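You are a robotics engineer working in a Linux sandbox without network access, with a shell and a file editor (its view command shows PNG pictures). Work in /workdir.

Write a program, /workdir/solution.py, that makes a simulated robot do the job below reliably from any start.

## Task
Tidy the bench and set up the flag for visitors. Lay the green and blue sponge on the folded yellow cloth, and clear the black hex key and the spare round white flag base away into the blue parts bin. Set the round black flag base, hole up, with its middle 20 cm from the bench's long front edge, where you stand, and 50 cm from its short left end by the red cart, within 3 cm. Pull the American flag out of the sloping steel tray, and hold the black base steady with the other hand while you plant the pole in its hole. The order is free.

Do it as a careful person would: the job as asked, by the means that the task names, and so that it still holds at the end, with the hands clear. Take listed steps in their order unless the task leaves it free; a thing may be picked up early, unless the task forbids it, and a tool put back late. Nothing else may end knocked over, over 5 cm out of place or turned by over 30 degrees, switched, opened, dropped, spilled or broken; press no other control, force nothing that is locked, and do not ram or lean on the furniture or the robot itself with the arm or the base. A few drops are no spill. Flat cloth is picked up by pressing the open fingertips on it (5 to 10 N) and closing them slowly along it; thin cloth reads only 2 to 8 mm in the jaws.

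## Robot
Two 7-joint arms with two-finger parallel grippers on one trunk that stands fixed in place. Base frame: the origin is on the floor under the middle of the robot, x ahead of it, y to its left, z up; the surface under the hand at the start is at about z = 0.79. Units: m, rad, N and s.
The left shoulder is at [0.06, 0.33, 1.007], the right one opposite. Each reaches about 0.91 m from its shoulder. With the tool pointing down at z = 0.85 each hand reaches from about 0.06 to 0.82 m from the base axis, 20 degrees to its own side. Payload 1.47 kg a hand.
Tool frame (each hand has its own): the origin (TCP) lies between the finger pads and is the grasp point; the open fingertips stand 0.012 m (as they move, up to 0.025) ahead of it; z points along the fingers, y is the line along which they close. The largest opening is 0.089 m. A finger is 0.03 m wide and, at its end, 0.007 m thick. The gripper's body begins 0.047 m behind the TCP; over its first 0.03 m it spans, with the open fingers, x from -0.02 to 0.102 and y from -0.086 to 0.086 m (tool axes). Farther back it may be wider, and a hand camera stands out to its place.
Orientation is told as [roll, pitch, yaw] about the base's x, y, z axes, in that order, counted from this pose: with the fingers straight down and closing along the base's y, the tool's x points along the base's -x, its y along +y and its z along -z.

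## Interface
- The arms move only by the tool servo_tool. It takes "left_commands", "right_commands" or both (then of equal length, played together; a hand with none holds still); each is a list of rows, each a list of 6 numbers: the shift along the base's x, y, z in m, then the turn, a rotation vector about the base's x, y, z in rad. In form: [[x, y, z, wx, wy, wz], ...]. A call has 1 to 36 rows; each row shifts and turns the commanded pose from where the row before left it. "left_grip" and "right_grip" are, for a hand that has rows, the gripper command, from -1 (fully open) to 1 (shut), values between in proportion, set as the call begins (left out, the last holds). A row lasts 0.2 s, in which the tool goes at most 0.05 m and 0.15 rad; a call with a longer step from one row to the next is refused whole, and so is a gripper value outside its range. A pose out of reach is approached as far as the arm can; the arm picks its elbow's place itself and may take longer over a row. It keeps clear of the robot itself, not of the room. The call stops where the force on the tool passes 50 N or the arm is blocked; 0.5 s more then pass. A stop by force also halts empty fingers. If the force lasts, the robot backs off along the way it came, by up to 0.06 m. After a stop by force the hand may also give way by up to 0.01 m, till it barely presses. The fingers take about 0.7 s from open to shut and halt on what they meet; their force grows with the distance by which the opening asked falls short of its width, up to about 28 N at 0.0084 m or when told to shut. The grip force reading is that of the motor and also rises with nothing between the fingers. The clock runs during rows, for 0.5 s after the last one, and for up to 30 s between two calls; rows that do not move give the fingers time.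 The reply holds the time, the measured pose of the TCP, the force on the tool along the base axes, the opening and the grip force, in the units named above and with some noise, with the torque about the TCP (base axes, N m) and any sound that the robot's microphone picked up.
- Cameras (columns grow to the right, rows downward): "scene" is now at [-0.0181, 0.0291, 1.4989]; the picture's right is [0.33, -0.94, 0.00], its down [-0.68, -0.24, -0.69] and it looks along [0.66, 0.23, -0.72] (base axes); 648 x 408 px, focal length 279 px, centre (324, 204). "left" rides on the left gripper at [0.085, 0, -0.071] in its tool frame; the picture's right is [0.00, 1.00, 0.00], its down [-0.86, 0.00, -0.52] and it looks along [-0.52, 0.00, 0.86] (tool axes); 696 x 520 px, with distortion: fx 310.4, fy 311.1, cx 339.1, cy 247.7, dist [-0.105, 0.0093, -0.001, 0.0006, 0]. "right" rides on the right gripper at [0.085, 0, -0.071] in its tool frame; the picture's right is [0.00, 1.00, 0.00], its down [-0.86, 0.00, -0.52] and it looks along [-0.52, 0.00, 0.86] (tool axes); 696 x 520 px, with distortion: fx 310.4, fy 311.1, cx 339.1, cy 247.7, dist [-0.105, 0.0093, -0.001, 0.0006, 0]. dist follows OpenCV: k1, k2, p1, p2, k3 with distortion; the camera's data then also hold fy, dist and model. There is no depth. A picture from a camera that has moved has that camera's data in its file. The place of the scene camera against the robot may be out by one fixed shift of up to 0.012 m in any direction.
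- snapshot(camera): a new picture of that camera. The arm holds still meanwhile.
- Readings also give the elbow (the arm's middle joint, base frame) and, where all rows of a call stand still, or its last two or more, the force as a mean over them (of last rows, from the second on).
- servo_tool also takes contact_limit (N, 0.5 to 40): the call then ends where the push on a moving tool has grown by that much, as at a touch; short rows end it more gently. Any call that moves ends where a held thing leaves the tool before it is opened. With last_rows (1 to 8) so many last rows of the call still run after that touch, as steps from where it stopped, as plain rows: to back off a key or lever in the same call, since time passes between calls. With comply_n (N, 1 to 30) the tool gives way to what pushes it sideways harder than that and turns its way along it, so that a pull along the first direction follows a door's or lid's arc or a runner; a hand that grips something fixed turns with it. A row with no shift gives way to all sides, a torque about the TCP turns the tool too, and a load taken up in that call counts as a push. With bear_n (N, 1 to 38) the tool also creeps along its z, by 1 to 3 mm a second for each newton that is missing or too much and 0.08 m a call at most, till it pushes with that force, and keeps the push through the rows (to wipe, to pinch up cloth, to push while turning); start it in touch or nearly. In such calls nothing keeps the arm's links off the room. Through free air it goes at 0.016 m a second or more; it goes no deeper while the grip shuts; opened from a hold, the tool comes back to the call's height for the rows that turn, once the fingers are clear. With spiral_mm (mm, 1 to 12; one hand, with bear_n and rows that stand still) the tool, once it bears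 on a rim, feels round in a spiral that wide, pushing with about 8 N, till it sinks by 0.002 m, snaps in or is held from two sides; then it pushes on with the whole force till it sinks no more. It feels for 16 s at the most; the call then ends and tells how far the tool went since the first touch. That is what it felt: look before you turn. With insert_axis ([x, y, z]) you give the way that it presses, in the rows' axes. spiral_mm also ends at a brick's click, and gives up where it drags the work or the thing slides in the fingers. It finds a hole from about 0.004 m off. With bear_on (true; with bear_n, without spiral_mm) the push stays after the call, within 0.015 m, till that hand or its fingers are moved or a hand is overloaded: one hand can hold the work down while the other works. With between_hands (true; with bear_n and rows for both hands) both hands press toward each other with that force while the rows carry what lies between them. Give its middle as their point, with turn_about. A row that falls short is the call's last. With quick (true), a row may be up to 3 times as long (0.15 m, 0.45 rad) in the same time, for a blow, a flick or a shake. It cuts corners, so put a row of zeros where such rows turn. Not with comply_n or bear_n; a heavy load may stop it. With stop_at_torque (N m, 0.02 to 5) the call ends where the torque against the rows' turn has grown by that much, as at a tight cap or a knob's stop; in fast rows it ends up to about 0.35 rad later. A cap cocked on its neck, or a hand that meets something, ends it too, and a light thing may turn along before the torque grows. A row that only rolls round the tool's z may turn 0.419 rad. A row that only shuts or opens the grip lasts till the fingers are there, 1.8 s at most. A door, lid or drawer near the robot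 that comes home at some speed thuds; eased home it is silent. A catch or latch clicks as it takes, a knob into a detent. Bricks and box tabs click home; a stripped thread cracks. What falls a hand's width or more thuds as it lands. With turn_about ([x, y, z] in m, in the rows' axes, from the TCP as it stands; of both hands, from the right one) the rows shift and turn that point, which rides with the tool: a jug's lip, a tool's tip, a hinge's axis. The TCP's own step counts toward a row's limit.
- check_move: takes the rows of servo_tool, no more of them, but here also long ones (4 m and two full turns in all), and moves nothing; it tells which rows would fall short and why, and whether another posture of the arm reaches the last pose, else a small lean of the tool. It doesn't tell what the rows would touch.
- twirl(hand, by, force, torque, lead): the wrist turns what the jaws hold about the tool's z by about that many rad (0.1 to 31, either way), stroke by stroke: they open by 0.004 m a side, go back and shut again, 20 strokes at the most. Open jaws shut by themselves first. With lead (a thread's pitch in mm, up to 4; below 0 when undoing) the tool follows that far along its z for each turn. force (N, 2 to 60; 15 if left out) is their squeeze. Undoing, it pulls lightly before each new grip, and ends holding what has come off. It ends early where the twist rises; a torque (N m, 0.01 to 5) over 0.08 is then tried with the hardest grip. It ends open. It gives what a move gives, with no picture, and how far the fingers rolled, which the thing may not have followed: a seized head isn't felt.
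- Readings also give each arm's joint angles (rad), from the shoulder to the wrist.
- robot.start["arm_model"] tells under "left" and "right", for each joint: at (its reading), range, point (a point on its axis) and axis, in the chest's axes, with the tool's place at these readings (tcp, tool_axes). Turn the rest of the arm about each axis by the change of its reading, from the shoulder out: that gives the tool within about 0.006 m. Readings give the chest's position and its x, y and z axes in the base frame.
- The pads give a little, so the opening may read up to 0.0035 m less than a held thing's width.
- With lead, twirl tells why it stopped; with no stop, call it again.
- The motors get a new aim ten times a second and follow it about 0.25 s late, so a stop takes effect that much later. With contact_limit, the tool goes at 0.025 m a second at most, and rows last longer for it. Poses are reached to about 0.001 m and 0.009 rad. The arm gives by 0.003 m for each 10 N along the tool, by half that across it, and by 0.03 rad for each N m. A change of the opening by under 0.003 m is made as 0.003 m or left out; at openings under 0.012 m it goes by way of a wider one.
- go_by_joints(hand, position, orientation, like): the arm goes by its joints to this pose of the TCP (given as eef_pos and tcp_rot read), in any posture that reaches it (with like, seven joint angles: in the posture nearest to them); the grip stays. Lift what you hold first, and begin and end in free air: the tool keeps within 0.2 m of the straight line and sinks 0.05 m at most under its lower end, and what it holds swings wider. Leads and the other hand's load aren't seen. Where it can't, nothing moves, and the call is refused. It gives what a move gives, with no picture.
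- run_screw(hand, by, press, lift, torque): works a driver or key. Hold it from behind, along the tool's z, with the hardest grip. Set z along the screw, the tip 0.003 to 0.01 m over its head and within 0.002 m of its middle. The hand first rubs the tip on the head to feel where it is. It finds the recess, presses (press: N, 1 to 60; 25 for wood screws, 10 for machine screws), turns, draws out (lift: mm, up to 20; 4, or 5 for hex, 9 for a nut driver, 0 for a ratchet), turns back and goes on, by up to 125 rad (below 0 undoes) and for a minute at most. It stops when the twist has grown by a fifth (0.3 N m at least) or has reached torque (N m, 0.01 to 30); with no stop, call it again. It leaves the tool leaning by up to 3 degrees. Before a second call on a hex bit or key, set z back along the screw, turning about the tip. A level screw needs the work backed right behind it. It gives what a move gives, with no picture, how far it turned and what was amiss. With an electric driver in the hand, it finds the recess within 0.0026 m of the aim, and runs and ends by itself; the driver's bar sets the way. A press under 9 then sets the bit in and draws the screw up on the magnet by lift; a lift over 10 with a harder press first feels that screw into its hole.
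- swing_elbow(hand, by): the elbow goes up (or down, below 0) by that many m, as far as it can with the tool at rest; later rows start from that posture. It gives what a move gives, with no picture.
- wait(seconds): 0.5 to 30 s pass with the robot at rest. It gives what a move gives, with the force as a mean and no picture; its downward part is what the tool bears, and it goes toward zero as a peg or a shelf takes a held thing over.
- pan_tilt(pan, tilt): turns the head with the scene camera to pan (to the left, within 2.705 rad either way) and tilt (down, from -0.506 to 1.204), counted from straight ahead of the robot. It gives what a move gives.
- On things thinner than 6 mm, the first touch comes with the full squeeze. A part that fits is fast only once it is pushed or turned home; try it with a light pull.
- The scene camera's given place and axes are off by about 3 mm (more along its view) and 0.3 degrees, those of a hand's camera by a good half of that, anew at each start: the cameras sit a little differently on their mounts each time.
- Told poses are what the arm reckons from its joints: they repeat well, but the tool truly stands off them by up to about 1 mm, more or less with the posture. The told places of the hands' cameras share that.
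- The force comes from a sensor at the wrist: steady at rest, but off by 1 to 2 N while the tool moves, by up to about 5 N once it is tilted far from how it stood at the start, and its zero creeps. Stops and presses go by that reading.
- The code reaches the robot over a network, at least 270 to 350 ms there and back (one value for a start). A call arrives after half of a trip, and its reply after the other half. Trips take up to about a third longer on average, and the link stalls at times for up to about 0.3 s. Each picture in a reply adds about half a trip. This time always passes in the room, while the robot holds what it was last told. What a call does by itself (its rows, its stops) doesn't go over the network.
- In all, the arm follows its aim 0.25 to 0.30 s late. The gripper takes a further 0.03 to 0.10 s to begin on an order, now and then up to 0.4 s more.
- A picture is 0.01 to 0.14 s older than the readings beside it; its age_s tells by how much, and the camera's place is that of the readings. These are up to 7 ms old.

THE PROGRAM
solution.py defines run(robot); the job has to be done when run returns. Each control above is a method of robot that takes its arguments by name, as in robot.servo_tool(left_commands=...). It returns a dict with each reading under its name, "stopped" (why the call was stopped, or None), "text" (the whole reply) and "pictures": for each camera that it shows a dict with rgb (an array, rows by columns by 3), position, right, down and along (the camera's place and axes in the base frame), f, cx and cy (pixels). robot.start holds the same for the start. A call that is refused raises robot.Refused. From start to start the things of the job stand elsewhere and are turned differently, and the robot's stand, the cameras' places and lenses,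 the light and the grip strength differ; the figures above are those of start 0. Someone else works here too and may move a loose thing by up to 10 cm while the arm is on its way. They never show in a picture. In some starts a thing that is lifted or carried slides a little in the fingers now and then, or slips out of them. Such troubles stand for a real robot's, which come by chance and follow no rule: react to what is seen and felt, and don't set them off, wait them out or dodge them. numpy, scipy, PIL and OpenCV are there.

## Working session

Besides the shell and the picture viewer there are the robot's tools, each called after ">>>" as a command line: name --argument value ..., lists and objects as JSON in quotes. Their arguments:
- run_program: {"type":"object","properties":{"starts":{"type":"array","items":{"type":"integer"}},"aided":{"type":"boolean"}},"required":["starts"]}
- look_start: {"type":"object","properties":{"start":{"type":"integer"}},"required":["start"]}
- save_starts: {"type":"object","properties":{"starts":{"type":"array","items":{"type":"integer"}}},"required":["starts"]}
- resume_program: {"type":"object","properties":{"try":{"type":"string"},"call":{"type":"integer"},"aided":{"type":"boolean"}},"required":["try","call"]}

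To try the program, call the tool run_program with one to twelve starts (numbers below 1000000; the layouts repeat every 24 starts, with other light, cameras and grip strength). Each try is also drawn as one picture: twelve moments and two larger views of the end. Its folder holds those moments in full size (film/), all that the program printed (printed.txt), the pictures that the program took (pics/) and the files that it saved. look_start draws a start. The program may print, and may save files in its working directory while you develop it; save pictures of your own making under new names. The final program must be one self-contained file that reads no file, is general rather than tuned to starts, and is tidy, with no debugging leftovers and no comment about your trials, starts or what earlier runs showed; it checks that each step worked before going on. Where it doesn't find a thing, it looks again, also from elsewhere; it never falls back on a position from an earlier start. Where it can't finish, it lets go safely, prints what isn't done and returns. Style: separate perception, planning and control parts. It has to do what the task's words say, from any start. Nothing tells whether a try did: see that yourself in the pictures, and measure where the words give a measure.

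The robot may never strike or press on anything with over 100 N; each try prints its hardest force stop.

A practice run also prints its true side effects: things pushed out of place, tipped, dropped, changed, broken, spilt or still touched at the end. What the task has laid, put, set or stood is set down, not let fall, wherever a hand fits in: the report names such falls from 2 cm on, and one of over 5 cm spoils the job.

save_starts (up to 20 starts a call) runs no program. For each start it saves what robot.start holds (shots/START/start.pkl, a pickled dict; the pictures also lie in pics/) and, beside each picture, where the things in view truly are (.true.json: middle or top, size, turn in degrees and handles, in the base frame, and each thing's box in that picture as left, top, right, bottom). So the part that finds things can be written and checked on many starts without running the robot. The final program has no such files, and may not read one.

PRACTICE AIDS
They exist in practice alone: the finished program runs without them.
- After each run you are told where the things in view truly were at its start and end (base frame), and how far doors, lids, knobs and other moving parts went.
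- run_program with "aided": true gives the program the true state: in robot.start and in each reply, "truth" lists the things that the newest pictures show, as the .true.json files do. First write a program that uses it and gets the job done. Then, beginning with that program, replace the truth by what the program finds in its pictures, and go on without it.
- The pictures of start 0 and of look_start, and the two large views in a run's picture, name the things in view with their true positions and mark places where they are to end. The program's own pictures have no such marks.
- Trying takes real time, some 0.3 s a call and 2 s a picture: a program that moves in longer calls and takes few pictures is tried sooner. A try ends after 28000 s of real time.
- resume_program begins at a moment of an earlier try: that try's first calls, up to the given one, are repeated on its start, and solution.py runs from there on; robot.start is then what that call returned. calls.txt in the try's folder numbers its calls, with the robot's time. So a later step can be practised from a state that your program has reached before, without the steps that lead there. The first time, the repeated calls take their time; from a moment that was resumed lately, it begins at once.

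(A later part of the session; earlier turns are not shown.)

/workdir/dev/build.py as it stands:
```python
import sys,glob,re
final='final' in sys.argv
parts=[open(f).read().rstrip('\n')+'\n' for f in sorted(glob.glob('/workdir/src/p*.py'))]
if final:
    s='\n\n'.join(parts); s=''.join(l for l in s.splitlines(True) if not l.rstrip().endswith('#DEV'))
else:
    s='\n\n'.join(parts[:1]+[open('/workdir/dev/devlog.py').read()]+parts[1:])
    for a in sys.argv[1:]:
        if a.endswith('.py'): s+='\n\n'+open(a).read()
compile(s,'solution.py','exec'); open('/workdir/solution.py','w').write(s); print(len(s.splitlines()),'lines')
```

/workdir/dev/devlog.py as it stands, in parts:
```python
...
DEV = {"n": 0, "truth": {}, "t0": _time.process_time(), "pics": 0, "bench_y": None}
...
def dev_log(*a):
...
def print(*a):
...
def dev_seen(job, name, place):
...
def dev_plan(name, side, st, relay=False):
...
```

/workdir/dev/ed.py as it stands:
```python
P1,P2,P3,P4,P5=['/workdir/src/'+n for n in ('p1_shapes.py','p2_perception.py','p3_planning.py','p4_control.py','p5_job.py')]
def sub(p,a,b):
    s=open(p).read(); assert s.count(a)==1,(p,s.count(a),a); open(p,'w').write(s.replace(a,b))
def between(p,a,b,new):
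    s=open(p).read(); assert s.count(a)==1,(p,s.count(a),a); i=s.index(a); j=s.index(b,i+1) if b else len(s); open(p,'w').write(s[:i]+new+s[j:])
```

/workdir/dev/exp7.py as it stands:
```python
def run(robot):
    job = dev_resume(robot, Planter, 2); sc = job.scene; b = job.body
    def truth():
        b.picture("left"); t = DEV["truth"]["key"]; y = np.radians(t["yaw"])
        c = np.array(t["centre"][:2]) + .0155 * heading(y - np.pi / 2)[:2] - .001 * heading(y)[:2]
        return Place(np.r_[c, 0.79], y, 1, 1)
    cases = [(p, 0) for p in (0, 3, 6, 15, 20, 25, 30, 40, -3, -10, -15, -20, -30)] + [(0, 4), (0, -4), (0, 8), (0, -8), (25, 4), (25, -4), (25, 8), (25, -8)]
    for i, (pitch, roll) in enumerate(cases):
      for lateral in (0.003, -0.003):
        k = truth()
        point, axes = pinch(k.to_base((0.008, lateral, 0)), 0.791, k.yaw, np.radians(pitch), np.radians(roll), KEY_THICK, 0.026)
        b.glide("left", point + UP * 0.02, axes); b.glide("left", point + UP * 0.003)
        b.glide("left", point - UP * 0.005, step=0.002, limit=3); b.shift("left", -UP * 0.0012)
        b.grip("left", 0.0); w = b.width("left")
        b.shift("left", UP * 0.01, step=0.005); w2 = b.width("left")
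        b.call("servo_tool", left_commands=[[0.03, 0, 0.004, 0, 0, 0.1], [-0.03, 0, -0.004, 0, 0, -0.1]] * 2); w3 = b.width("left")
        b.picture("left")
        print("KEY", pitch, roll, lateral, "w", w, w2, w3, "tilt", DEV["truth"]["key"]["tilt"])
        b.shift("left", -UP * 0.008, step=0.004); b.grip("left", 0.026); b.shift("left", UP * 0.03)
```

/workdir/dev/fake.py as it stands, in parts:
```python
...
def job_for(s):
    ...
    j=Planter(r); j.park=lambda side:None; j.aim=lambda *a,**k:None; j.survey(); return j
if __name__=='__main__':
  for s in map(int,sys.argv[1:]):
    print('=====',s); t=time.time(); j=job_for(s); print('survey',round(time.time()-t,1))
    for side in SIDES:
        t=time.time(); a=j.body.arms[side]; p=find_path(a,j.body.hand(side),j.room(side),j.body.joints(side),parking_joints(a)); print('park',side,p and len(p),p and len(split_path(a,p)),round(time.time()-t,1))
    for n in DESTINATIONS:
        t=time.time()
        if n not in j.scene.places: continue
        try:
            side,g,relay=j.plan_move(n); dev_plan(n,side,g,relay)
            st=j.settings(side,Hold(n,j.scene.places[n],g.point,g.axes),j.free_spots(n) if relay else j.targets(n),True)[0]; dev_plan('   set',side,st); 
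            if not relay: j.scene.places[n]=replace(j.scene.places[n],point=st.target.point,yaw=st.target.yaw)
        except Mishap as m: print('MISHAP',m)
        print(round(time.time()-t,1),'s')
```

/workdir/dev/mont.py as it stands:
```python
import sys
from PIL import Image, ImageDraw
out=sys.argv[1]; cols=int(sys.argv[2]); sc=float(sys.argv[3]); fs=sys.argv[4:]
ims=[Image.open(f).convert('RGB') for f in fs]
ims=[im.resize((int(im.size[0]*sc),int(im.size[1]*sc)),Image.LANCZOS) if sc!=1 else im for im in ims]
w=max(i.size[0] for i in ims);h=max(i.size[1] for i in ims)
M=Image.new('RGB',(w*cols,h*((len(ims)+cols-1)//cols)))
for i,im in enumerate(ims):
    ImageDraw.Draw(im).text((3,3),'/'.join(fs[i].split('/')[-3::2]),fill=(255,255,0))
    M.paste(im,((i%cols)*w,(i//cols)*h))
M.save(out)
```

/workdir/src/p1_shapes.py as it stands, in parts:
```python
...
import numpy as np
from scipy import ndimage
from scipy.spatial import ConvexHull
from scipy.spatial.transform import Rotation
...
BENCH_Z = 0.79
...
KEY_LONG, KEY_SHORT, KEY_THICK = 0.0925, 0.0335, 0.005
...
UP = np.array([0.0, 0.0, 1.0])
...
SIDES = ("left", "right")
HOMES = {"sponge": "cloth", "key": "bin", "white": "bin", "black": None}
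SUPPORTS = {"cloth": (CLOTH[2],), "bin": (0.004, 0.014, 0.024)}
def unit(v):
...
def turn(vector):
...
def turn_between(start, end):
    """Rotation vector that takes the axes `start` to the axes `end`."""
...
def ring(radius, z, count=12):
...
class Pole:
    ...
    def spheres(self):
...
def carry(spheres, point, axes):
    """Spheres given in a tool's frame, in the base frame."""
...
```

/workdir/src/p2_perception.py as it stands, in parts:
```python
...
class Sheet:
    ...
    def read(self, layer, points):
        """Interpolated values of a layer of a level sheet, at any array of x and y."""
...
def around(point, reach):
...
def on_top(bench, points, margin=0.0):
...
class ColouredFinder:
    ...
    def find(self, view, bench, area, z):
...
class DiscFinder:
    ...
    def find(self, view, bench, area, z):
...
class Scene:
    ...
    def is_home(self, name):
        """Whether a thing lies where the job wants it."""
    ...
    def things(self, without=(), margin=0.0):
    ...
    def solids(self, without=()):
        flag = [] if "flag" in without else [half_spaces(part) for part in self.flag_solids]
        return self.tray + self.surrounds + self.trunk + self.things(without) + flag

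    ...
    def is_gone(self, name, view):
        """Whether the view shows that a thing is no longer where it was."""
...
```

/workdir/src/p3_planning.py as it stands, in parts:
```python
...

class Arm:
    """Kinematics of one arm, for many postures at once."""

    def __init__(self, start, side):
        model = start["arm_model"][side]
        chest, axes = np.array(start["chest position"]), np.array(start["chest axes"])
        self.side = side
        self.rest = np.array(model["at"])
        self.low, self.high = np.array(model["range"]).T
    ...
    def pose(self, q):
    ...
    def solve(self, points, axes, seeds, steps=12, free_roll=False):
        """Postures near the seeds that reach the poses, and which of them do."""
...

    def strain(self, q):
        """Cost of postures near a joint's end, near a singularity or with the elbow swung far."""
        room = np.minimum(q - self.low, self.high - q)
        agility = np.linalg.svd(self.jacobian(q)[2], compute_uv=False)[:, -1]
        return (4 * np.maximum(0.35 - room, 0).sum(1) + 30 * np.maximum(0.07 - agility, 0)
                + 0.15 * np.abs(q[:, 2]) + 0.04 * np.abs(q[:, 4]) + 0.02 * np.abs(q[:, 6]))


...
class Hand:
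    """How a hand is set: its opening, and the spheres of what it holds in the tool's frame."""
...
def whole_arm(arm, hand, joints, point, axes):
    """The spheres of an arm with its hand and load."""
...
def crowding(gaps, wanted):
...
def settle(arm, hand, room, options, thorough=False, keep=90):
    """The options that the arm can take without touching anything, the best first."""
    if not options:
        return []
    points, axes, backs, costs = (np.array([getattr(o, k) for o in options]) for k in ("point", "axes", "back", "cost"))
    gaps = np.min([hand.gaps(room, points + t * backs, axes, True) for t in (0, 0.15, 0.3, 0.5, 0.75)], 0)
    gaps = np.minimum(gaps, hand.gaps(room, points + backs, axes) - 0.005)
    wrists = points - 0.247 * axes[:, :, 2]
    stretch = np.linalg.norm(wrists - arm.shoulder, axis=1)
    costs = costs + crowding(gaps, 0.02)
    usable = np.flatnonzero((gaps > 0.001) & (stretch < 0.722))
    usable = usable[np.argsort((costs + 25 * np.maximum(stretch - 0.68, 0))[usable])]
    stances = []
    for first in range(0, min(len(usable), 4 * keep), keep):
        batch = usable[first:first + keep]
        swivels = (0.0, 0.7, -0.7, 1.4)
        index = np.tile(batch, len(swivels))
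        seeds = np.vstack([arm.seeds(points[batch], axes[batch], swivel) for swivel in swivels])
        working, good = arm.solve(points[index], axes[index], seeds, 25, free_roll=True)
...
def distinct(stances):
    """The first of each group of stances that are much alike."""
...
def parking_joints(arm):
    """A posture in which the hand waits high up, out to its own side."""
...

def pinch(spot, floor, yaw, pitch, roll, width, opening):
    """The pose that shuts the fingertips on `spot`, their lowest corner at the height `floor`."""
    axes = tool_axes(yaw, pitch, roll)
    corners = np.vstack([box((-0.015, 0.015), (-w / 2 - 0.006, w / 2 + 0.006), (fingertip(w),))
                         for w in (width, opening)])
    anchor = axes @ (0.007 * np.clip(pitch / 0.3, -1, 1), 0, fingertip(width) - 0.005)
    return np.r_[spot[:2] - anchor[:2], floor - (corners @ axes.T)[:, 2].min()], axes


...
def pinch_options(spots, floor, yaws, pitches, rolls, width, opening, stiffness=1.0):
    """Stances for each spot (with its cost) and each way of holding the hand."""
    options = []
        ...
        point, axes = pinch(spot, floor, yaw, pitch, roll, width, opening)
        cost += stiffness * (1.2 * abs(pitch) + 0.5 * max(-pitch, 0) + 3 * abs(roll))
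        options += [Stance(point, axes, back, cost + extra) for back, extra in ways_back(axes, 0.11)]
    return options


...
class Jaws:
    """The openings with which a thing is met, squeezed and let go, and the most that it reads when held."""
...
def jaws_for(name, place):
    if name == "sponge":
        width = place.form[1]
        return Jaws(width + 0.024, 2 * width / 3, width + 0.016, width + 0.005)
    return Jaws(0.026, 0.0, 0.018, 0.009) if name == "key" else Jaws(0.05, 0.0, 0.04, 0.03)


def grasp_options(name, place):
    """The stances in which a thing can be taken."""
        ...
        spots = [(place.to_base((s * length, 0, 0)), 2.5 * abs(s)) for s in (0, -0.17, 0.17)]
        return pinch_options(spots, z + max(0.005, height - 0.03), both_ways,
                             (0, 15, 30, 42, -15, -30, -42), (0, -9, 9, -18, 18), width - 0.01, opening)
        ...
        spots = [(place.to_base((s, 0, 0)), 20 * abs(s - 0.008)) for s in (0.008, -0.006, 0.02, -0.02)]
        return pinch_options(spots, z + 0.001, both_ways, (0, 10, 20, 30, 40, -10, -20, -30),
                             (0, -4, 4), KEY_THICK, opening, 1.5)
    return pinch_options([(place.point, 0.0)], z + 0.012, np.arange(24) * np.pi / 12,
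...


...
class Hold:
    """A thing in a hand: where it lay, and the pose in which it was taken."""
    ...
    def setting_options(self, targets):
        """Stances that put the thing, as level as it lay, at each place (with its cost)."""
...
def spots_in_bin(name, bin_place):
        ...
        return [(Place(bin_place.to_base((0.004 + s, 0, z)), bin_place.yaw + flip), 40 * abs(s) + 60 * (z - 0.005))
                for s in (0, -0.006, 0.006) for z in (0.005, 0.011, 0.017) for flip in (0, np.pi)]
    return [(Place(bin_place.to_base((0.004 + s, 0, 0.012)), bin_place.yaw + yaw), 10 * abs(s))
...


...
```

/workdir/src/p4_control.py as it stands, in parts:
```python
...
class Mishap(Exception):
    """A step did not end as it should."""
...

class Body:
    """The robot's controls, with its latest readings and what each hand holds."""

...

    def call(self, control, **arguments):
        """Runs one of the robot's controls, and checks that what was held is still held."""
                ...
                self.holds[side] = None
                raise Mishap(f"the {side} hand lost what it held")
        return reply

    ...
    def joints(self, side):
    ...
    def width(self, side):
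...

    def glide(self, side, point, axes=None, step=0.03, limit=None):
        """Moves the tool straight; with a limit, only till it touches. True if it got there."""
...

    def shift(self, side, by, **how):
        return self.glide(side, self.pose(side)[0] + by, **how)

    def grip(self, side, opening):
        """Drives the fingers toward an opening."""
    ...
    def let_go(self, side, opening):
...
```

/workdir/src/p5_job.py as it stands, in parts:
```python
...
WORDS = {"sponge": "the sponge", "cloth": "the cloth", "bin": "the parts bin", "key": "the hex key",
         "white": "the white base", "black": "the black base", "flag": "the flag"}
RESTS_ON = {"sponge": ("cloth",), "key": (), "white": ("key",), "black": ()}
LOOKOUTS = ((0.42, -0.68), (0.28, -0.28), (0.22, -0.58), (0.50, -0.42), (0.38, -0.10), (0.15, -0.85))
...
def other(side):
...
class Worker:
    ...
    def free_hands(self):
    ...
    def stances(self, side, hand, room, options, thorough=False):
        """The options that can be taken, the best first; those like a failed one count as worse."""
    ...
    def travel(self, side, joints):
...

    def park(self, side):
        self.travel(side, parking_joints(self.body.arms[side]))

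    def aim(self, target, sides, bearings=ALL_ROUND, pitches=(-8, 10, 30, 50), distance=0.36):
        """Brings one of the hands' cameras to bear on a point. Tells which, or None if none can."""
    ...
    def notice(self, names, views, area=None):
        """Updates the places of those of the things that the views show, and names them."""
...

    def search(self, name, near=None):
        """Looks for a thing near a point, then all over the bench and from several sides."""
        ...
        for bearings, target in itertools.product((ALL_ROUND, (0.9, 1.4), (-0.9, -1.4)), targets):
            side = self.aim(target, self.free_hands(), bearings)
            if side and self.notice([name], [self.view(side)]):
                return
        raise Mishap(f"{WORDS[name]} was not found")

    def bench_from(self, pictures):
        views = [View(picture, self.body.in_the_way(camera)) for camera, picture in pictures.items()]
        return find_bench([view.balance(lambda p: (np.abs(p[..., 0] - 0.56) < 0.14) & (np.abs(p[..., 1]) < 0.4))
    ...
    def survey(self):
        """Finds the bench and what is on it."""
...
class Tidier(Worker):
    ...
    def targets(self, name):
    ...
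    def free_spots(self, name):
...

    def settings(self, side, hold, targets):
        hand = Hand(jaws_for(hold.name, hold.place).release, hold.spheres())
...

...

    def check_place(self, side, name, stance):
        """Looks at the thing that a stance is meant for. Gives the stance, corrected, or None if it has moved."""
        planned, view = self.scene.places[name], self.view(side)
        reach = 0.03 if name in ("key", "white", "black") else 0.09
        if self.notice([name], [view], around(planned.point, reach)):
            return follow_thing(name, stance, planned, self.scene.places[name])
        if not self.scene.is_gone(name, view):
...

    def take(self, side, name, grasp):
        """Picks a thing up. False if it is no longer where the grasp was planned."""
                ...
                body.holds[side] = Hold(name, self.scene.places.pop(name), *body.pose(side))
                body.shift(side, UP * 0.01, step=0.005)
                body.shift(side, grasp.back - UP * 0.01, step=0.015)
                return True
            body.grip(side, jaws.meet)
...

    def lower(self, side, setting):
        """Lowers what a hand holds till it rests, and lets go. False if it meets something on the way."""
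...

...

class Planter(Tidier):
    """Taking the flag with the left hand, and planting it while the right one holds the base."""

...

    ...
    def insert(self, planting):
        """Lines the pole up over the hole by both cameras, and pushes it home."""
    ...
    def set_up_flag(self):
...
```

```bash
cd /workdir; cat > /tmp/e.py <<'E'
import sys; sys.path.insert(0,'/workdir/dev')
from ed import *
sub(P1,"from scipy import ndimage\n","")
sub(P3,"def pinch(spot,",'''def cheapest_way(costs, first, is_last):
    """The cheapest chain of neighbouring cells through a grid of costs; None if there is none."""
    open_cells = {cell: cost for cell, cost in np.ndenumerate(costs) if np.isfinite(cost) and cell != first}
    queue = [(0.0, (first,))]
    while queue:
        total, trail = heapq.heappop(queue)
        if len(trail) > 1 and is_last(trail[-1]):
            return trail[1:]
        for cell in itertools.product(*((i - 1, i, i + 1) for i in trail[-1])):
            if cell in open_cells:
                length = sum(a != b for a, b in zip(cell, trail[-1])) ** 0.5
                heapq.heappush(queue, (total + open_cells.pop(cell) + length, trail + (cell,)))
    return None


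def low_route(arm, hand, room, bench, start, setting, floor):
    """Points and axes that take a load from the start to over a setting, round or over what stands between,
    close above the bench and away from its edges. At the height `floor` the load would rest on the bench."""
    (point, axes), cell, middle = start, 0.015, 7
    run, spin = (setting.point - point) * (1, 1, 0), turn_between(axes, setting.axes)
    shares = np.linspace(0, 1, 2 + int(max(np.linalg.norm(run) / cell, np.linalg.norm(spin) / 0.1)))
    asides, rises = np.arange(-middle, middle + 1) * cell, np.arange(2, 10) * cell
    points = (np.r_[point[:2], floor] + shares[:, None, None, None] * run
              + asides[:, None, None] * np.cross(UP, unit(run + 1e-9)) + rises[:, None] * UP)
    turned = np.broadcast_to((turn(shares[:, None] * spin) @ axes)[:, None, None], (*points.shape, 3))
    gaps = hand.gaps(room, points.reshape(-1, 3), turned.reshape(-1, 3, 3), True).reshape(points.shape[:3])
    stretch = arm.stretch(points, turned)
    costs = (20 * rises + 2 * np.abs(asides[:, None]) + crowding(gaps, 0.025) + 3 * ~on_top(bench, points, 0.05)
             + 40 * np.maximum(stretch - 0.69, 0))
    tight = gaps < np.minimum(0.008, 0.15 * np.linalg.norm(points - point, axis=-1) - 0.002)
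    costs[tight | (stretch > FULL_STRETCH)] = np.inf
    first = (0, middle, max(int(round((point[2] - floor - rises[0]) / cell)), -1))
    cells = cheapest_way(costs, first, lambda c: c[:2] == (len(shares) - 1, middle)
                         and points[c][2] > setting.point[2] + 0.025)
    return cells and (np.array([points[c] for c in cells]), np.array([turned[c] for c in cells]))


def can_follow(arm, room, joints, points, axes):
    """Whether the arm, from a posture, can take its tool through these poses with its links in the clear."""
    postures = [joints]
    for point, turned in zip(points, axes):
        (posture,), (good,) = arm.solve(point[None], turned[None], postures[-1][None], 6)
        if not good:
            return False
        postures.append(posture)
    dev_log("route ends at", postures[-1].round(2))  #DEV
    return room.gaps(arm.spheres(np.array(postures))[:, 1:]).min() > 0


def way_up(hand, room, point, axes, height):
    """The shift that raises a hand by a height, slanting where something is over or beside it."""
    ways = height * (UP + np.vstack([np.zeros(3), ring(0.7, 0, 8)]))
    gaps = np.min([hand.gaps(room, point + t * ways, np.tile(axes, (len(ways), 1, 1)), True) - 0.01 * t
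                   for t in (0.2, 0.4, 0.7, 1)], 0)
    return ways[np.argmax(np.minimum(gaps, 0.003))]


def pinch(spot,''')
sub(P3,"""    wrists = points - 0.247 * axes[:, :, 2]
    stretch = np.linalg.norm(wrists - arm.shoulder, axis=1)
""","""    stretch = arm.stretch(points, axes)
""")
sub(P3,"(stretch < 0.722)","(stretch < FULL_STRETCH)")
sub(P3,"class Arm:","FULL_STRETCH = 0.722\n\n\nclass Arm:")
sub(P3,"    def strain(self, q):",'''    def stretch(self, points, axes):
        """How far from the shoulder the wrist would be at these poses."""
        return np.linalg.norm(points - 0.247 * axes[..., 2] - self.shoulder, axis=-1)

    def strain(self, q):''')
sub(P3,"+ 3 * abs(roll))","+ 5 * abs(roll))")
sub(P3,"Jaws(width + 0.024, 2 * width / 3,","Jaws(width + 0.024, 0.55 * width,")
sub(P3,"z + max(0.005, height - 0.03)","z + max(0.003, height - 0.03)")
sub(P3,"""both_ways, (0, 10, 20, 30, 40, -10, -20, -30),
                             (0, -4, 4), KEY_THICK, opening, 1.5)""","""both_ways, (0, 22, 32, 42, -22, -32, -42), (0,), KEY_THICK, opening)""")
sub(P3,"for z in (0.005, 0.011, 0.017) for flip","for z in (0.005, 0.011, 0.017, 0.04, 0.06) for flip")

between(P4,"    def glide(self","    def shift(self",'''    def trace(self, side, points, axes, step, limit=None):
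        """Moves the tool straight from pose to pose; with a limit, only till it touches. True if it got through."""
        poses, rows = [self.pose(side), *zip(points, axes)], []
        for (start, start_axes), (end, end_axes) in zip(poses, poses[1:]):
            shift, spin = end - start, turn_between(start_axes, end_axes)
            count = int(np.ceil(max(np.linalg.norm(shift) / step, np.linalg.norm(spin) / 0.07, 1)))
            rows += [(np.r_[shift, spin] / count).tolist()] * count
        guard = {} if limit is None else {"contact_limit": limit}
        return not any(self.call("servo_tool", **{f"{side}_commands": rows[i:i + 36]}, **guard)["stopped"]
                       for i in range(0, len(rows), 36))

    def glide(self, side, point, axes=None, step=0.03, limit=None):
        return self.trace(side, [point], [self.pose(side)[1] if axes is None else axes], step, limit)

''')
sub(P4,'''class Body:''','''class Slip(Mishap):
    """A hand lost what it held."""


class Body:''')
sub(P4,'raise Mishap(f"the {side} hand lost what it held")','raise Slip(f"the {side} hand lost what it held")')

sub(P5,"    def park(self, side):",'''    def rise(self, side):
        """Takes a hand that is down at the bench up into free air."""
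        point, axes = self.body.pose(side)
        height = BENCH_Z + 0.14 - point[2]
        if height > 0.015:
            self.body.shift(side, way_up(self.body.hand(side), self.room(side), point, axes, height), step=0.005, limit=6)

    def park(self, side):''')
sub(P5,"""            side = self.aim(target, self.free_hands(), bearings)
            if side and self.notice([name], [self.view(side)]):
                return
""","""            side = self.aim(target, self.free_hands(), bearings)
            if side:
                view = self.view(side)
                self.review_supports(view)
                if self.notice([name], [view]):
                    return
""")
sub(P5,"    def search(self, name, near=None):",'''    def review_supports(self, view):
        """Updates the places of the cloth and the bin, if a view shows them whole or shows them gone."""
        for name in SUPPORTS.keys() & self.scene.places.keys():
            place = self.scene.find(name, [view], around(self.scene.places[name].point, 0.17))
            if place and (place.quality > 0.9 or self.scene.is_gone(name, view)):
                dev_seen(self, name, place)  #DEV
                self.scene.places[name] = place

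    def search(self, name, near=None):''')
between(P5,"    def settings(self","    def check_place",'''    def settings(self, side, hold, targets, joints):
        """The stances that set a load down at the targets; those far from the posture `joints` count as worse."""
        hand = Hand(jaws_for(hold.name, hold.place).release, hold.spheres())
        room = self.room(side, (hold.name, *RESTS_ON[hold.name]), True)
        return sorted((replace(setting, cost=setting.cost + 0.2 * np.abs(setting.working_joints - joints).max())
                       for setting in self.stances(side, hand, room, hold.setting_options(targets))),
                      key=lambda setting: setting.cost)

    def choose(self, name, targets):
        """The cost, the hand and the grasp with which a thing is best brought to one of the targets."""
        place = self.scene.places[name]
        hand, options = Hand(jaws_for(name, place).meet), grasp_options(name, place)
        plans = []
        for side in self.free_hands():
            for grasp in distinct(self.stances(side, hand, self.room(side, (name,), True), options, True))[:24]:
                if plans and grasp.cost + 0.3 > min(plan[0] for plan in plans):
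                    break
                settings = self.settings(side, Hold(name, place, grasp.point, grasp.axes), targets, grasp.working_joints)
                if settings:
                    plans.append((grasp.cost + settings[0].cost, side, grasp))
        return min(plans, key=lambda plan: plan[0], default=None)

    def plan_move(self, name, may_relay):
        """The hand and the grasp for a thing, and whether it goes by way of a free spot; None if there are none."""
        direct = self.choose(name, self.targets(name))
        if may_relay and (direct is None or direct[0] > 5.5):
            relay = self.choose(name, self.free_spots(name))
            if relay and (direct is None or relay[0] + 2 < direct[0]):
                return *relay[1:], True
        return direct and (*direct[1:], False)

''')
sub(P5,"""                body.shift(side, UP * 0.01, step=0.005)
                body.shift(side, grasp.back - UP * 0.01, step=0.015)
""","""                body.shift(side, grasp.back * 0.012 / grasp.back[2], step=0.004)
""")
sub(P5,"""        if self.notice([name], [view], around(planned.point, reach)):
""","""        if self.notice([name], [view], around(planned.point, 0.05 if name == "sponge" else 0.03)):
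""")
sub(P5,"""        reach = 0.03 if name in ("key", "white", "black") else 0.09
""","")
between(P5,"    def lower(self","class Planter",'''    def carry(self, side, targets):
        """Takes what a hand holds to over one of the targets, low above the bench where it can. Tells the setting."""
        body, arm, hold = self.body, self.body.arms[side], self.body.holds[side]
        settings = self.settings(side, hold, targets, body.joints(side))
        if not settings:
            raise Mishap(f"there is no room to set {WORDS[hold.name]} down")
        self.park(other(side))
        room, floor = self.room(side), hold.point[2] - hold.place.point[2] + BENCH_Z
        for setting in distinct(settings)[:6] if body.pose(side)[0][2] < floor + 0.13 else ():
            route = setting.cost < settings[0].cost + 1.5 and low_route(
                arm, body.hand(side), room, self.scene.bench, body.pose(side), setting, floor)
            dev_log("route", route and np.round((route[0][:, 2] - floor) * 100).astype(int))  #DEV
            if route and can_follow(arm, room, body.joints(side), *route):
                dev_plan(hold.name + " low", side, setting)  #DEV
                if body.trace(side, *route, 0.011) and np.linalg.norm(body.pose(side)[0] - route[0][-1]) < 0.008:
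                    dev_log("arrived at", body.joints(side).round(2))  #DEV
                    return setting
                break
        dev_plan(hold.name + " HIGH", side, settings[0])  #DEV
        self.rise(side)
        self.travel(side, settings[0].joints)
        return settings[0]

    def lower(self, side, setting):
        """Lowers what a hand holds till it rests, and lets go. False if it meets something on the way."""
        body, hold = self.body, self.body.holds[side]
        body.glide(side, np.r_[setting.point[:2], body.pose(side)[0][2]], setting.axes)
        if body.glide(side, setting.point + UP * 0.025, step=0.004, limit=4):
            body.glide(side, setting.point - UP * 0.006, step=0.0015, limit=2.5)
        height = body.pose(side)[0][2] - setting.point[2]
        dev_log("set down at", round(height, 4))  #DEV
        if height < 0.021:
            body.let_go(side, jaws_for(hold.name, hold.place).release)
            body.shift(side, UP * 0.03, step=0.01)
        body.glide(side, setting.point + setting.back)
        return body.holds[side] is None

    def put(self, side, relay):
        """Sets down what a hand holds, where it belongs or on a free spot, and looks where it lies."""
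        hold = self.body.holds[side]
        name, home = hold.name, None if relay else HOMES[hold.name]
        for _ in range(4):
            setting = self.carry(side, self.free_spots(name) if relay else self.targets(name))
            if home is None or not self.scene.is_gone(home, self.view(side)):
                if self.lower(side, setting):
                    return self.check_setting(side, hold, setting.target, home)
                self.failed.append(setting)
            if home:
                self.rise(side)
                self.search(home, setting.target.point)
        raise Mishap(f"{WORDS[name]} could not be set down")

    def check_setting(self, side, hold, target, home):
        """Finds a thing that was just let go. Low in the bin it may be out of sight."""
        view = self.view(side)
        stayed = home is None or not self.scene.is_gone(home, view)
        if not stayed:
            self.search(home, target.point)
        if stayed and self.notice([hold.name], [view], around(target.point, 0.06)):
            return
        if stayed and home == "bin":
            self.scene.places[hold.name] = replace(target, form=hold.place.form)
        else:
            self.search(hold.name, target.point)

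    def clear_hands(self):
        """After a mishap: sets down what is held and raises the hands off the bench."""
        for side in SIDES:
            if isinstance(self.body.holds[side], Hold):
                self.put(side, relay=True)
            if self.body.holds[side] is None and self.body.width(side) < 0.01:
                self.body.grip(side, 0.02)
            self.rise(side)

    def bring(self, name):
        """Brings a thing to where it belongs, even if it is moved or slips. If it fell there, it is set down anew."""
        last_seen, fell, relays, dead_ends = None, False, 0, 0
        for _ in range(10):
            for needed in filter(None, (HOMES[name], name)):
                if needed not in self.scene.places:
                    self.search(needed, last_seen)
            home = self.scene.is_home(name)
            plan = (fell or not home) and self.plan_move(name, relays < 2 and not home)
            if home and not plan:
                return
            if not plan:
                dead_ends += 1
                if dead_ends > 1:
                    raise Mishap(f"no hand can get at {WORDS[name]}")
                self.search(name, self.scene.places[name].point)
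                continue
            (side, grasp, relay), fell = plan, False
            dev_plan(name, side, grasp, relay)  #DEV
            try:
                if self.take(side, name, grasp):
                    relays += relay
                    self.put(side, relay)
            except Mishap as mishap:
                print(f"With {WORDS[name]}: {mishap}.")
                last_seen, fell = np.r_[self.body.pose(side)[0][:2], BENCH_Z], isinstance(mishap, Slip)
                self.failed.append(grasp)
                self.clear_hands()
        raise Mishap("too many tries failed")


''')
E
python3 /tmp/e.py; python3 dev/build.py; python3 - <<'E'
import re
s=open('/workdir/dev/fake.py').read()
i=s.index("if __name__")
s=s[:i]+'''if __name__=='__main__':
  for s in map(int,sys.argv[1:]):
    print('=====',s); t=time.time(); j=job_for(s)
    j.body.spheres=lambda side:whole_arm(j.body.arms[side],Hand(0.05),q:=parking_joints(j.body.arms[side]),*(x[0] for x in j.body.arms[side].pose(q)))
    for n in HOMES:
        t=time.time()
        if n not in j.scene.places: continue
        plan=j.plan_move(n,True)
        if not plan: print('NOPLAN',n); continue
        side,g,relay=plan; t1=time.time()-t; pl=j.scene.places.pop(n); hold=Hold(n,pl,g.point,g.axes); arm=j.body.arms[side]
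        sts=j.settings(side,hold,j.free_spots(n) if relay else j.targets(n),g.working_joints); room=j.room(side); res='HIGH'; st=sts[0]
        for k,c in enumerate(distinct(sts)[:6]):
            r=low_route(arm,Hand(jaws_for(n,pl).squeeze+0.005,hold.spheres()),room,j.scene.bench,(g.point+g.back*0.012/0.11,g.axes),c,g.point[2])
            if r and can_follow(arm,room,g.working_joints,*r): res=f"{k} "+''.join('%x'%int(round(z*100)) for z in r[0][:,2]-g.point[2]); st=c; break
        print('RES',n,side,'relay'*relay,f'{g.cost:.2f} {st.cost:.2f} z {g.axes[:,2].round(2)} y {g.axes[2,1]:.2f} spin {np.degrees(turn_between(g.axes,st.axes)[2]):.0f}',res,f'{t1:.1f} {time.time()-t-t1:.1f}s')
        j.scene.places[n]=replace(pl,point=st.target.point,yaw=st.target.yaw)
'''
open('/workdir/dev/fake.py','w').write(s)
E
(python3 dev/fake.py 0 1 2 3 4 5 > /tmp/f1.txt 2>&1 &); python3 dev/fake.py 6 7 8 9 10 11 > /tmp/f2.txt 2>&1; while pgrep -f dev/fake.py >/dev/null; do sleep 1; done; cat /tmp/f1.txt /tmp/f2.txt | grep -E "RES|===|NOPLAN|Error|line"
```

```text
2124 lines
===== 0
RES sponge left  0.89 0.20 z [ 0.24  0.44 -0.87] y 0.00 spin 58 0 333333333355555555 2.3 1.5s
RES key left  0.03 2.99 z [ 0.  0. -1.] y 0.00 spin 4 0 3333333333567999999 8.9 1.2s
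RES white left  0.04 0.92 z [ 0.  0. -1.] y 0.00 spin -78 0 3333333333333333335679999 10.3 1.9s
RES black left  0.30 0.19 z [-0.05 -0.2  -0.98] y 0.00 spin -20 0 33333333333 2.5 1.2s
===== 1
RES sponge left  0.81 0.30 z [ 0.45  0.21 -0.87] y 0.00 spin 75 0 333333333333333335555555555 2.7 2.4s
RES key right  0.08 2.97 z [ 0.  0. -1.] y 0.00 spin -24 0 33333333335679999 8.7 1.2s
RES white left  0.31 1.09 z [ 0.18 -0.1  -0.98] y 0.00 spin -65 0 33333333333333333333333333356799999 11.8 2.7s
RES black right  0.00 0.09 z [ 0.  0. -1.] y 0.00 spin 20 0 3333333333 4.3 1.1s
===== 2
RES sponge left  0.95 0.25 z [ 0.24  0.09 -0.97] y 0.00 spin 79 0 333333333333333333333355555555 1.6 2.2s
RES key left  0.54 2.91 z [ 0.24  0.28 -0.93] y 0.00 spin 148 0 33333333333566666666666666 3.1 1.8s
RES white left  0.30 1.11 z [ 0.15 -0.15 -0.98] y 0.00 spin -57 0 33333333333356799999 11.7 1.7s
RES black left  0.00 0.09 z [ 0.  0. -1.] y 0.00 spin 20 0 333333333 3.0 1.0s
===== 3
RES sponge right  3.22 0.21 z [ 0.1   0.38 -0.92] y -0.30 spin 53 0 33333333333333333335555555555 3.8 2.5s
RES key right  0.12 2.97 z [ 0.  0. -1.] y 0.00 spin -12 0 333333333356799999 11.6 1.3s
RES white left  0.28 1.67 z [-0.05  0.2  -0.98] y 0.00 spin 125 5 333333333333333333333356799999 17.4 10.7s
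RES black right  0.00 0.11 z [ 0.  0. -1.] y 0.00 spin 20 0 33333333333 3.2 1.2s
===== 4
RES sponge left  0.81 0.27 z [ 0.15  0.03 -0.99] y -0.16 spin 79 0 33333333333333335555555555 2.0 1.9s
RES white left  0.01 0.98 z [ 0.  0. -1.] y 0.00 spin 17 0 333333333333356799999 12.2 2.0s
RES black left  0.00 0.12 z [ 0.  0. -1.] y 0.00 spin 0 0 333333333 2.6 1.2s
===== 5
RES sponge left  0.60 0.38 z [ 0.26  0.04 -0.97] y 0.00 spin 131 0 33333333333333333333333333333333555555555 3.7 3.3s
RES key left  0.01 3.00 z [ 0.  0. -1.] y 0.00 spin 13 0 333333333335666666679 3.5 0.9s
RES white left  0.01 0.98 z [ 0.  0. -1.] y 0.00 spin -66 0 33333333333333567999999 9.2 1.8s
RES black left  0.00 0.12 z [ 0.  0. -1.] y 0.00 spin 0 0 3333333333 2.7 1.3s
===== 6
RES sponge left  0.03 0.15 z [ 0.  0. -1.] y 0.00 spin 10 0 33333333333555555555 4.6 1.8s
RES key left  0.31 2.87 z [ 0.  0. -1.] y 0.00 spin -36 0 3356799999 5.3 0.7s
RES white left  0.31 0.99 z [ 0.15 -0.15 -0.98] y 0.00 spin -22 0 3333333333333567999999 10.5 1.7s
RES black left  0.00 0.21 z [ 0.  0. -1.] y 0.00 spin -20 0 333333333 2.7 1.0s
===== 7
RES sponge left  0.40 0.16 z [ 0.  0. -1.] y 0.00 spin 116 0 33333333333333333333333555555555 4.3 2.8s
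RES key left  0.03 3.23 z [ 0.  0. -1.] y 0.00 spin 6 0 33333333333567999999 9.6 1.2s
RES white left  0.42 0.96 z [ 0.15 -0.15 -0.98] y 0.00 spin -93 0 33333333333333333333333335679999 11.4 2.5s
RES black right  0.30 0.29 z [ 0.18 -0.1  -0.98] y 0.00 spin -60 0 3333333333333 2.9 0.7s
===== 8
RES sponge right  0.91 0.22 z [ 0.09  0.24 -0.97] y 0.00 spin 70 0 3333333333333333333333333333555555555 2.6 3.3s
RES white left  0.29 0.97 z [-0.   -0.21 -0.98] y 0.00 spin -67 0 333333333333333333333335679999 13.3 2.1s
RES black right  0.00 0.08 z [ 0.  0. -1.] y 0.00 spin 20 0 33333333333 3.0 1.1s
===== 9
RES sponge left  2.77 0.33 z [ 0.39  0.07 -0.92] y -0.30 spin 82 HIGH 2.5 12.7s
RES key right  0.09 3.05 z [ 0.  0. -1.] y 0.00 spin -46 0 3333333333333333333335679999 8.7 1.7s
RES white left  0.28 0.96 z [-0.1  -0.18 -0.98] y 0.00 spin -108 0 333333333333333333333333335679999 17.0 2.6s
RES black right  0.00 0.09 z [ 0.  0. -1.] y 0.00 spin 0 0 33333333333 3.9 1.5s
===== 10
RES sponge left  1.59 0.28 z [ 0.46  0.25 -0.86] y -0.14 spin 74 0 3333333333333333555555555 2.6 2.1s
RES key left  0.03 3.00 z [ 0.  0. -1.] y 0.00 spin -4 0 335555679999 9.2 1.1s
RES white left  0.45 1.03 z [ 0.18  0.1  -0.98] y 0.00 spin -19 0 33333333333333333333335679999 10.1 2.1s
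RES black right  0.31 0.28 z [ 0.1   0.18 -0.98] y 0.00 spin 80 0 33333333333333 3.6 1.6s
===== 11
RES sponge left  2.32 0.26 z [ 0.49  0.11 -0.87] y 0.00 spin 127 0 333333333333333333333333355555555555 3.2 2.8s
RES key right  0.37 3.12 z [ 0.  0. -1.] y 0.00 spin 8 0 333333333333333356799999 6.3 0.8s
RES white left  0.57 0.98 z [ 0.2  -0.35 -0.91] y 0.00 spin -98 0 33333333333333333333333333567999999 5.8 1.2s
RES black left  0.00 0.21 z [ 0.  0. -1.] y 0.00 spin -20 0 3333333333 1.8 0.6s
```

```bash
cd /workdir; sed -n '/===== 9/,/RES sponge/p' /tmp/f2.txt | cut -c1-200; python3 dev/mont.py /tmp/m.png 2 1 shots/9/pics/000_right.png shots/3/pics/000_right.png shots/8/pics/000_left.png shots/11/pics/000_right.png
```

```text
===== 9
[  0] bench [0.2627 0.4866 0.79  ] -0.25 goal [ 0.4645 -0.0183  0.79  ]
[  0] seen bin [ 0.3565 -0.1715  0.79  ] yaw 207 q 0.94 None err [2.5 1.5] tyaw -63.0 tilt 0
[  0] seen cloth [0.5361 0.3935 0.79  ] yaw 32 q 0.96 None err [ 3.1 -1.5] tyaw -147.0 tilt 0
[  0] seen block [ 0.5771 -0.2842  0.79  ] yaw -7 q 0.63 None 
[  0] seen scale [ 0.7753 -0.2617  0.79  ] yaw -0 q 0.90 None 
[  0] seen sponge [0.7872 0.027  0.79  ] yaw 138 q 0.96 (0.089, 0.06, 0.032) err [4.2 2. ] tyaw None tilt None
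[  0] seen white [0.5811 0.2521 0.79  ] yaw 0 q 1.00 None err [1.1 0.1] tyaw -90.0 tilt 0
[  0] seen black [ 0.6131 -0.0811  0.79  ] yaw 0 q 0.95 None err [0.1 2.9] tyaw -87.0 tilt 0
[  0] seen key [0.3818 0.2339 0.79  ] yaw 73 q 1.00 1 err [-2.7 -0.6] tyaw 73.0 tilt 0
[  0] route ends at [ 1.21  0.54 -1.27  2.14  0.15  0.83  0.62]
[  0] route ends at [ 1.3   0.4  -1.33  2.29  0.01  0.62  0.4 ]
[  0] route ends at [ 1.37  0.23 -1.41  2.41 -0.2   0.44  0.2 ]
[  0] route ends at [ 1.88 -0.   -1.99  2.47 -0.53  0.34  0.05]
[  0] route ends at [ 1.41 -0.36 -1.58  2.46 -0.97  0.42 -0.06]
[  0] route ends at [ 1.1   0.66 -1.23  1.99  0.26  1.04  0.85]
RES sponge left  2.77 0.33 z [ 0.39  0.07 -0.92] y -0.30 spin 82 HIGH 2.5 12.7s
```

View /tmp/m.png

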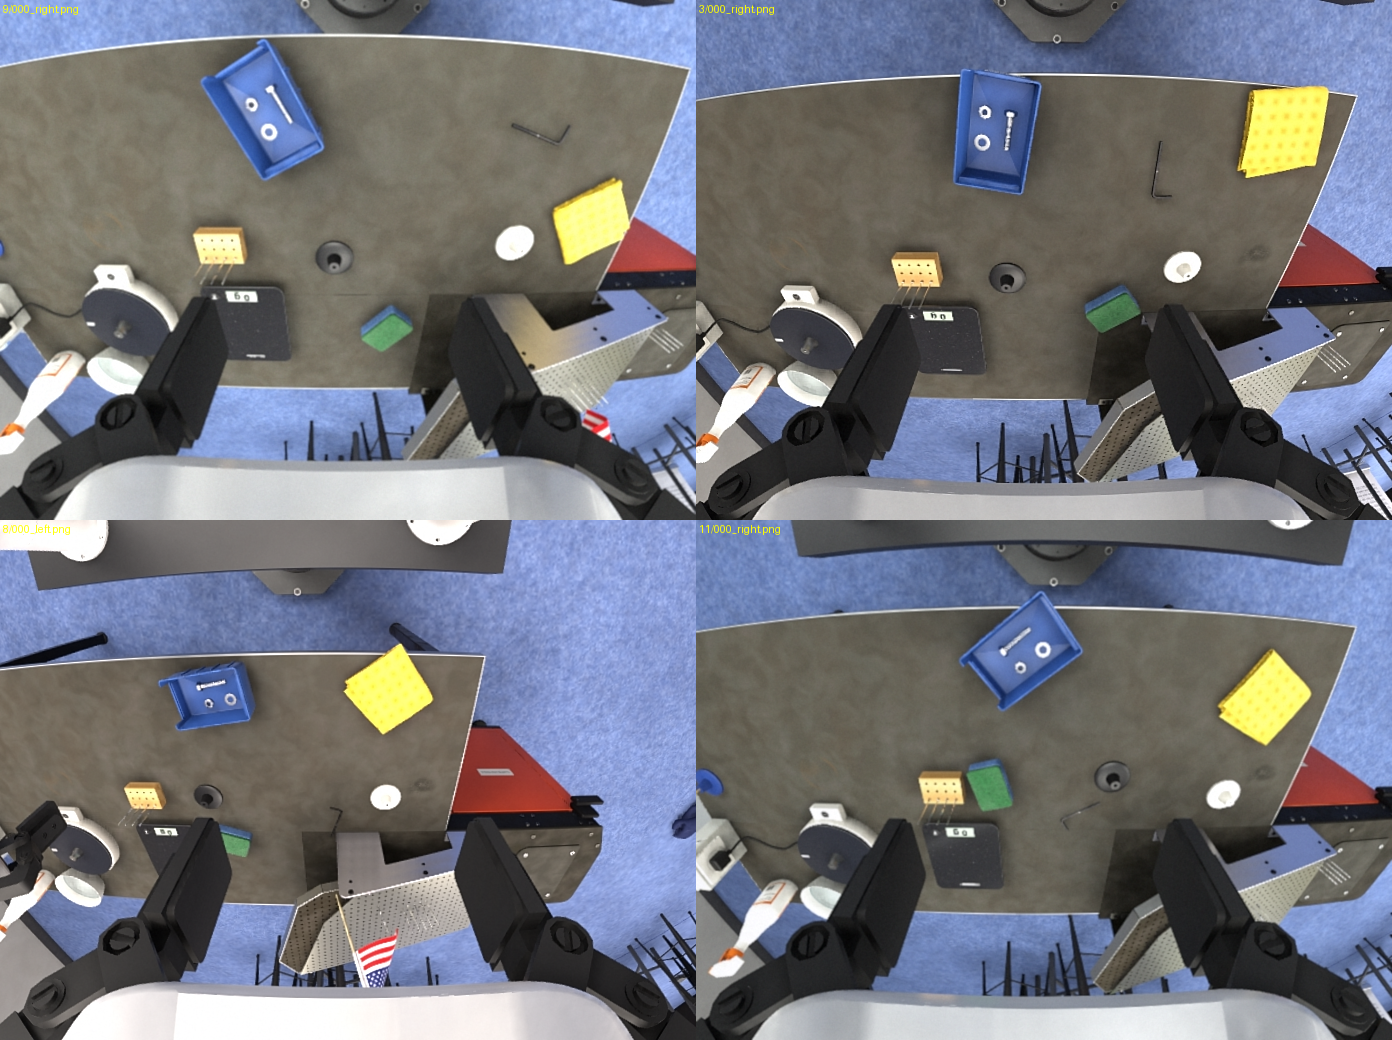

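```bash
cd /workdir; cat > /tmp/e.py <<'E'
import sys; sys.path.insert(0,'/workdir/dev')
from ed import *
sub(P2,'''        return self.tray + self.surrounds + self.trunk + self.things(without) + flag''','''        return self.tray + self.surrounds + self.trunk * ("trunk" not in without) + self.things(without) + flag''')
sub(P5,"if route and can_follow(arm, room, body.joints(side), *route):",'if route and can_follow(arm, self.room(side, ("trunk",)), body.joints(side), *route):')
between(P5,"def run(robot):",None,'''class Job(Planter):
    """The whole job, and what is left undone of it."""

    def __init__(self, robot):
        super().__init__(robot)
        self.undone = dict.fromkeys(TASKS, "it was not begun")

    def attempt(self, names):
        """Does those of these tasks that are still to do; a failed one doesn't stop the others."""
        for name in filter(self.undone.__contains__, names):
            try:
                self.set_up_flag() if name == "flag" else self.bring(name)
                del self.undone[name]
            except Mishap as mishap:
                self.undone[name] = str(mishap)
                self.make_safe()

    def make_safe(self):
        """Frees the hands and takes them away from the bench, as far as that can be done."""
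        for step in (self.clear_hands, lambda: self.park("right"), lambda: self.park("left")):
            try:
                step()
            except Mishap as mishap:
                print(f"In clearing the hands: {mishap}.")

    def work(self):
        self.survey()
        self.attempt(("sponge", "key", "black", "key", "white", "sponge", "key", "black"))
        self.attempt(("flag",))
        self.make_safe()


def run(robot):
    job = Job(robot)
    try:
        job.work()
    except Mishap as mishap:
        print(f"Stopped: {mishap}.")
    for name, why in job.undone.items():
        print(f"Not done: {TASKS[name]} ({why}).")
    if not job.undone:
        print("The bench is tidy and the flag stands.")
''')
sub(P5,'RESTS_ON =','''TASKS = {"sponge": "laying the sponge on the cloth", "key": "putting the hex key in the bin",
         "white": "putting the white base in the bin", "black": "setting the black base in its place",
         "flag": "planting the flag"}
RESTS_ON =''')
E
python3 /tmp/e.py; python3 dev/build.py
```

```text
2158 lines
```

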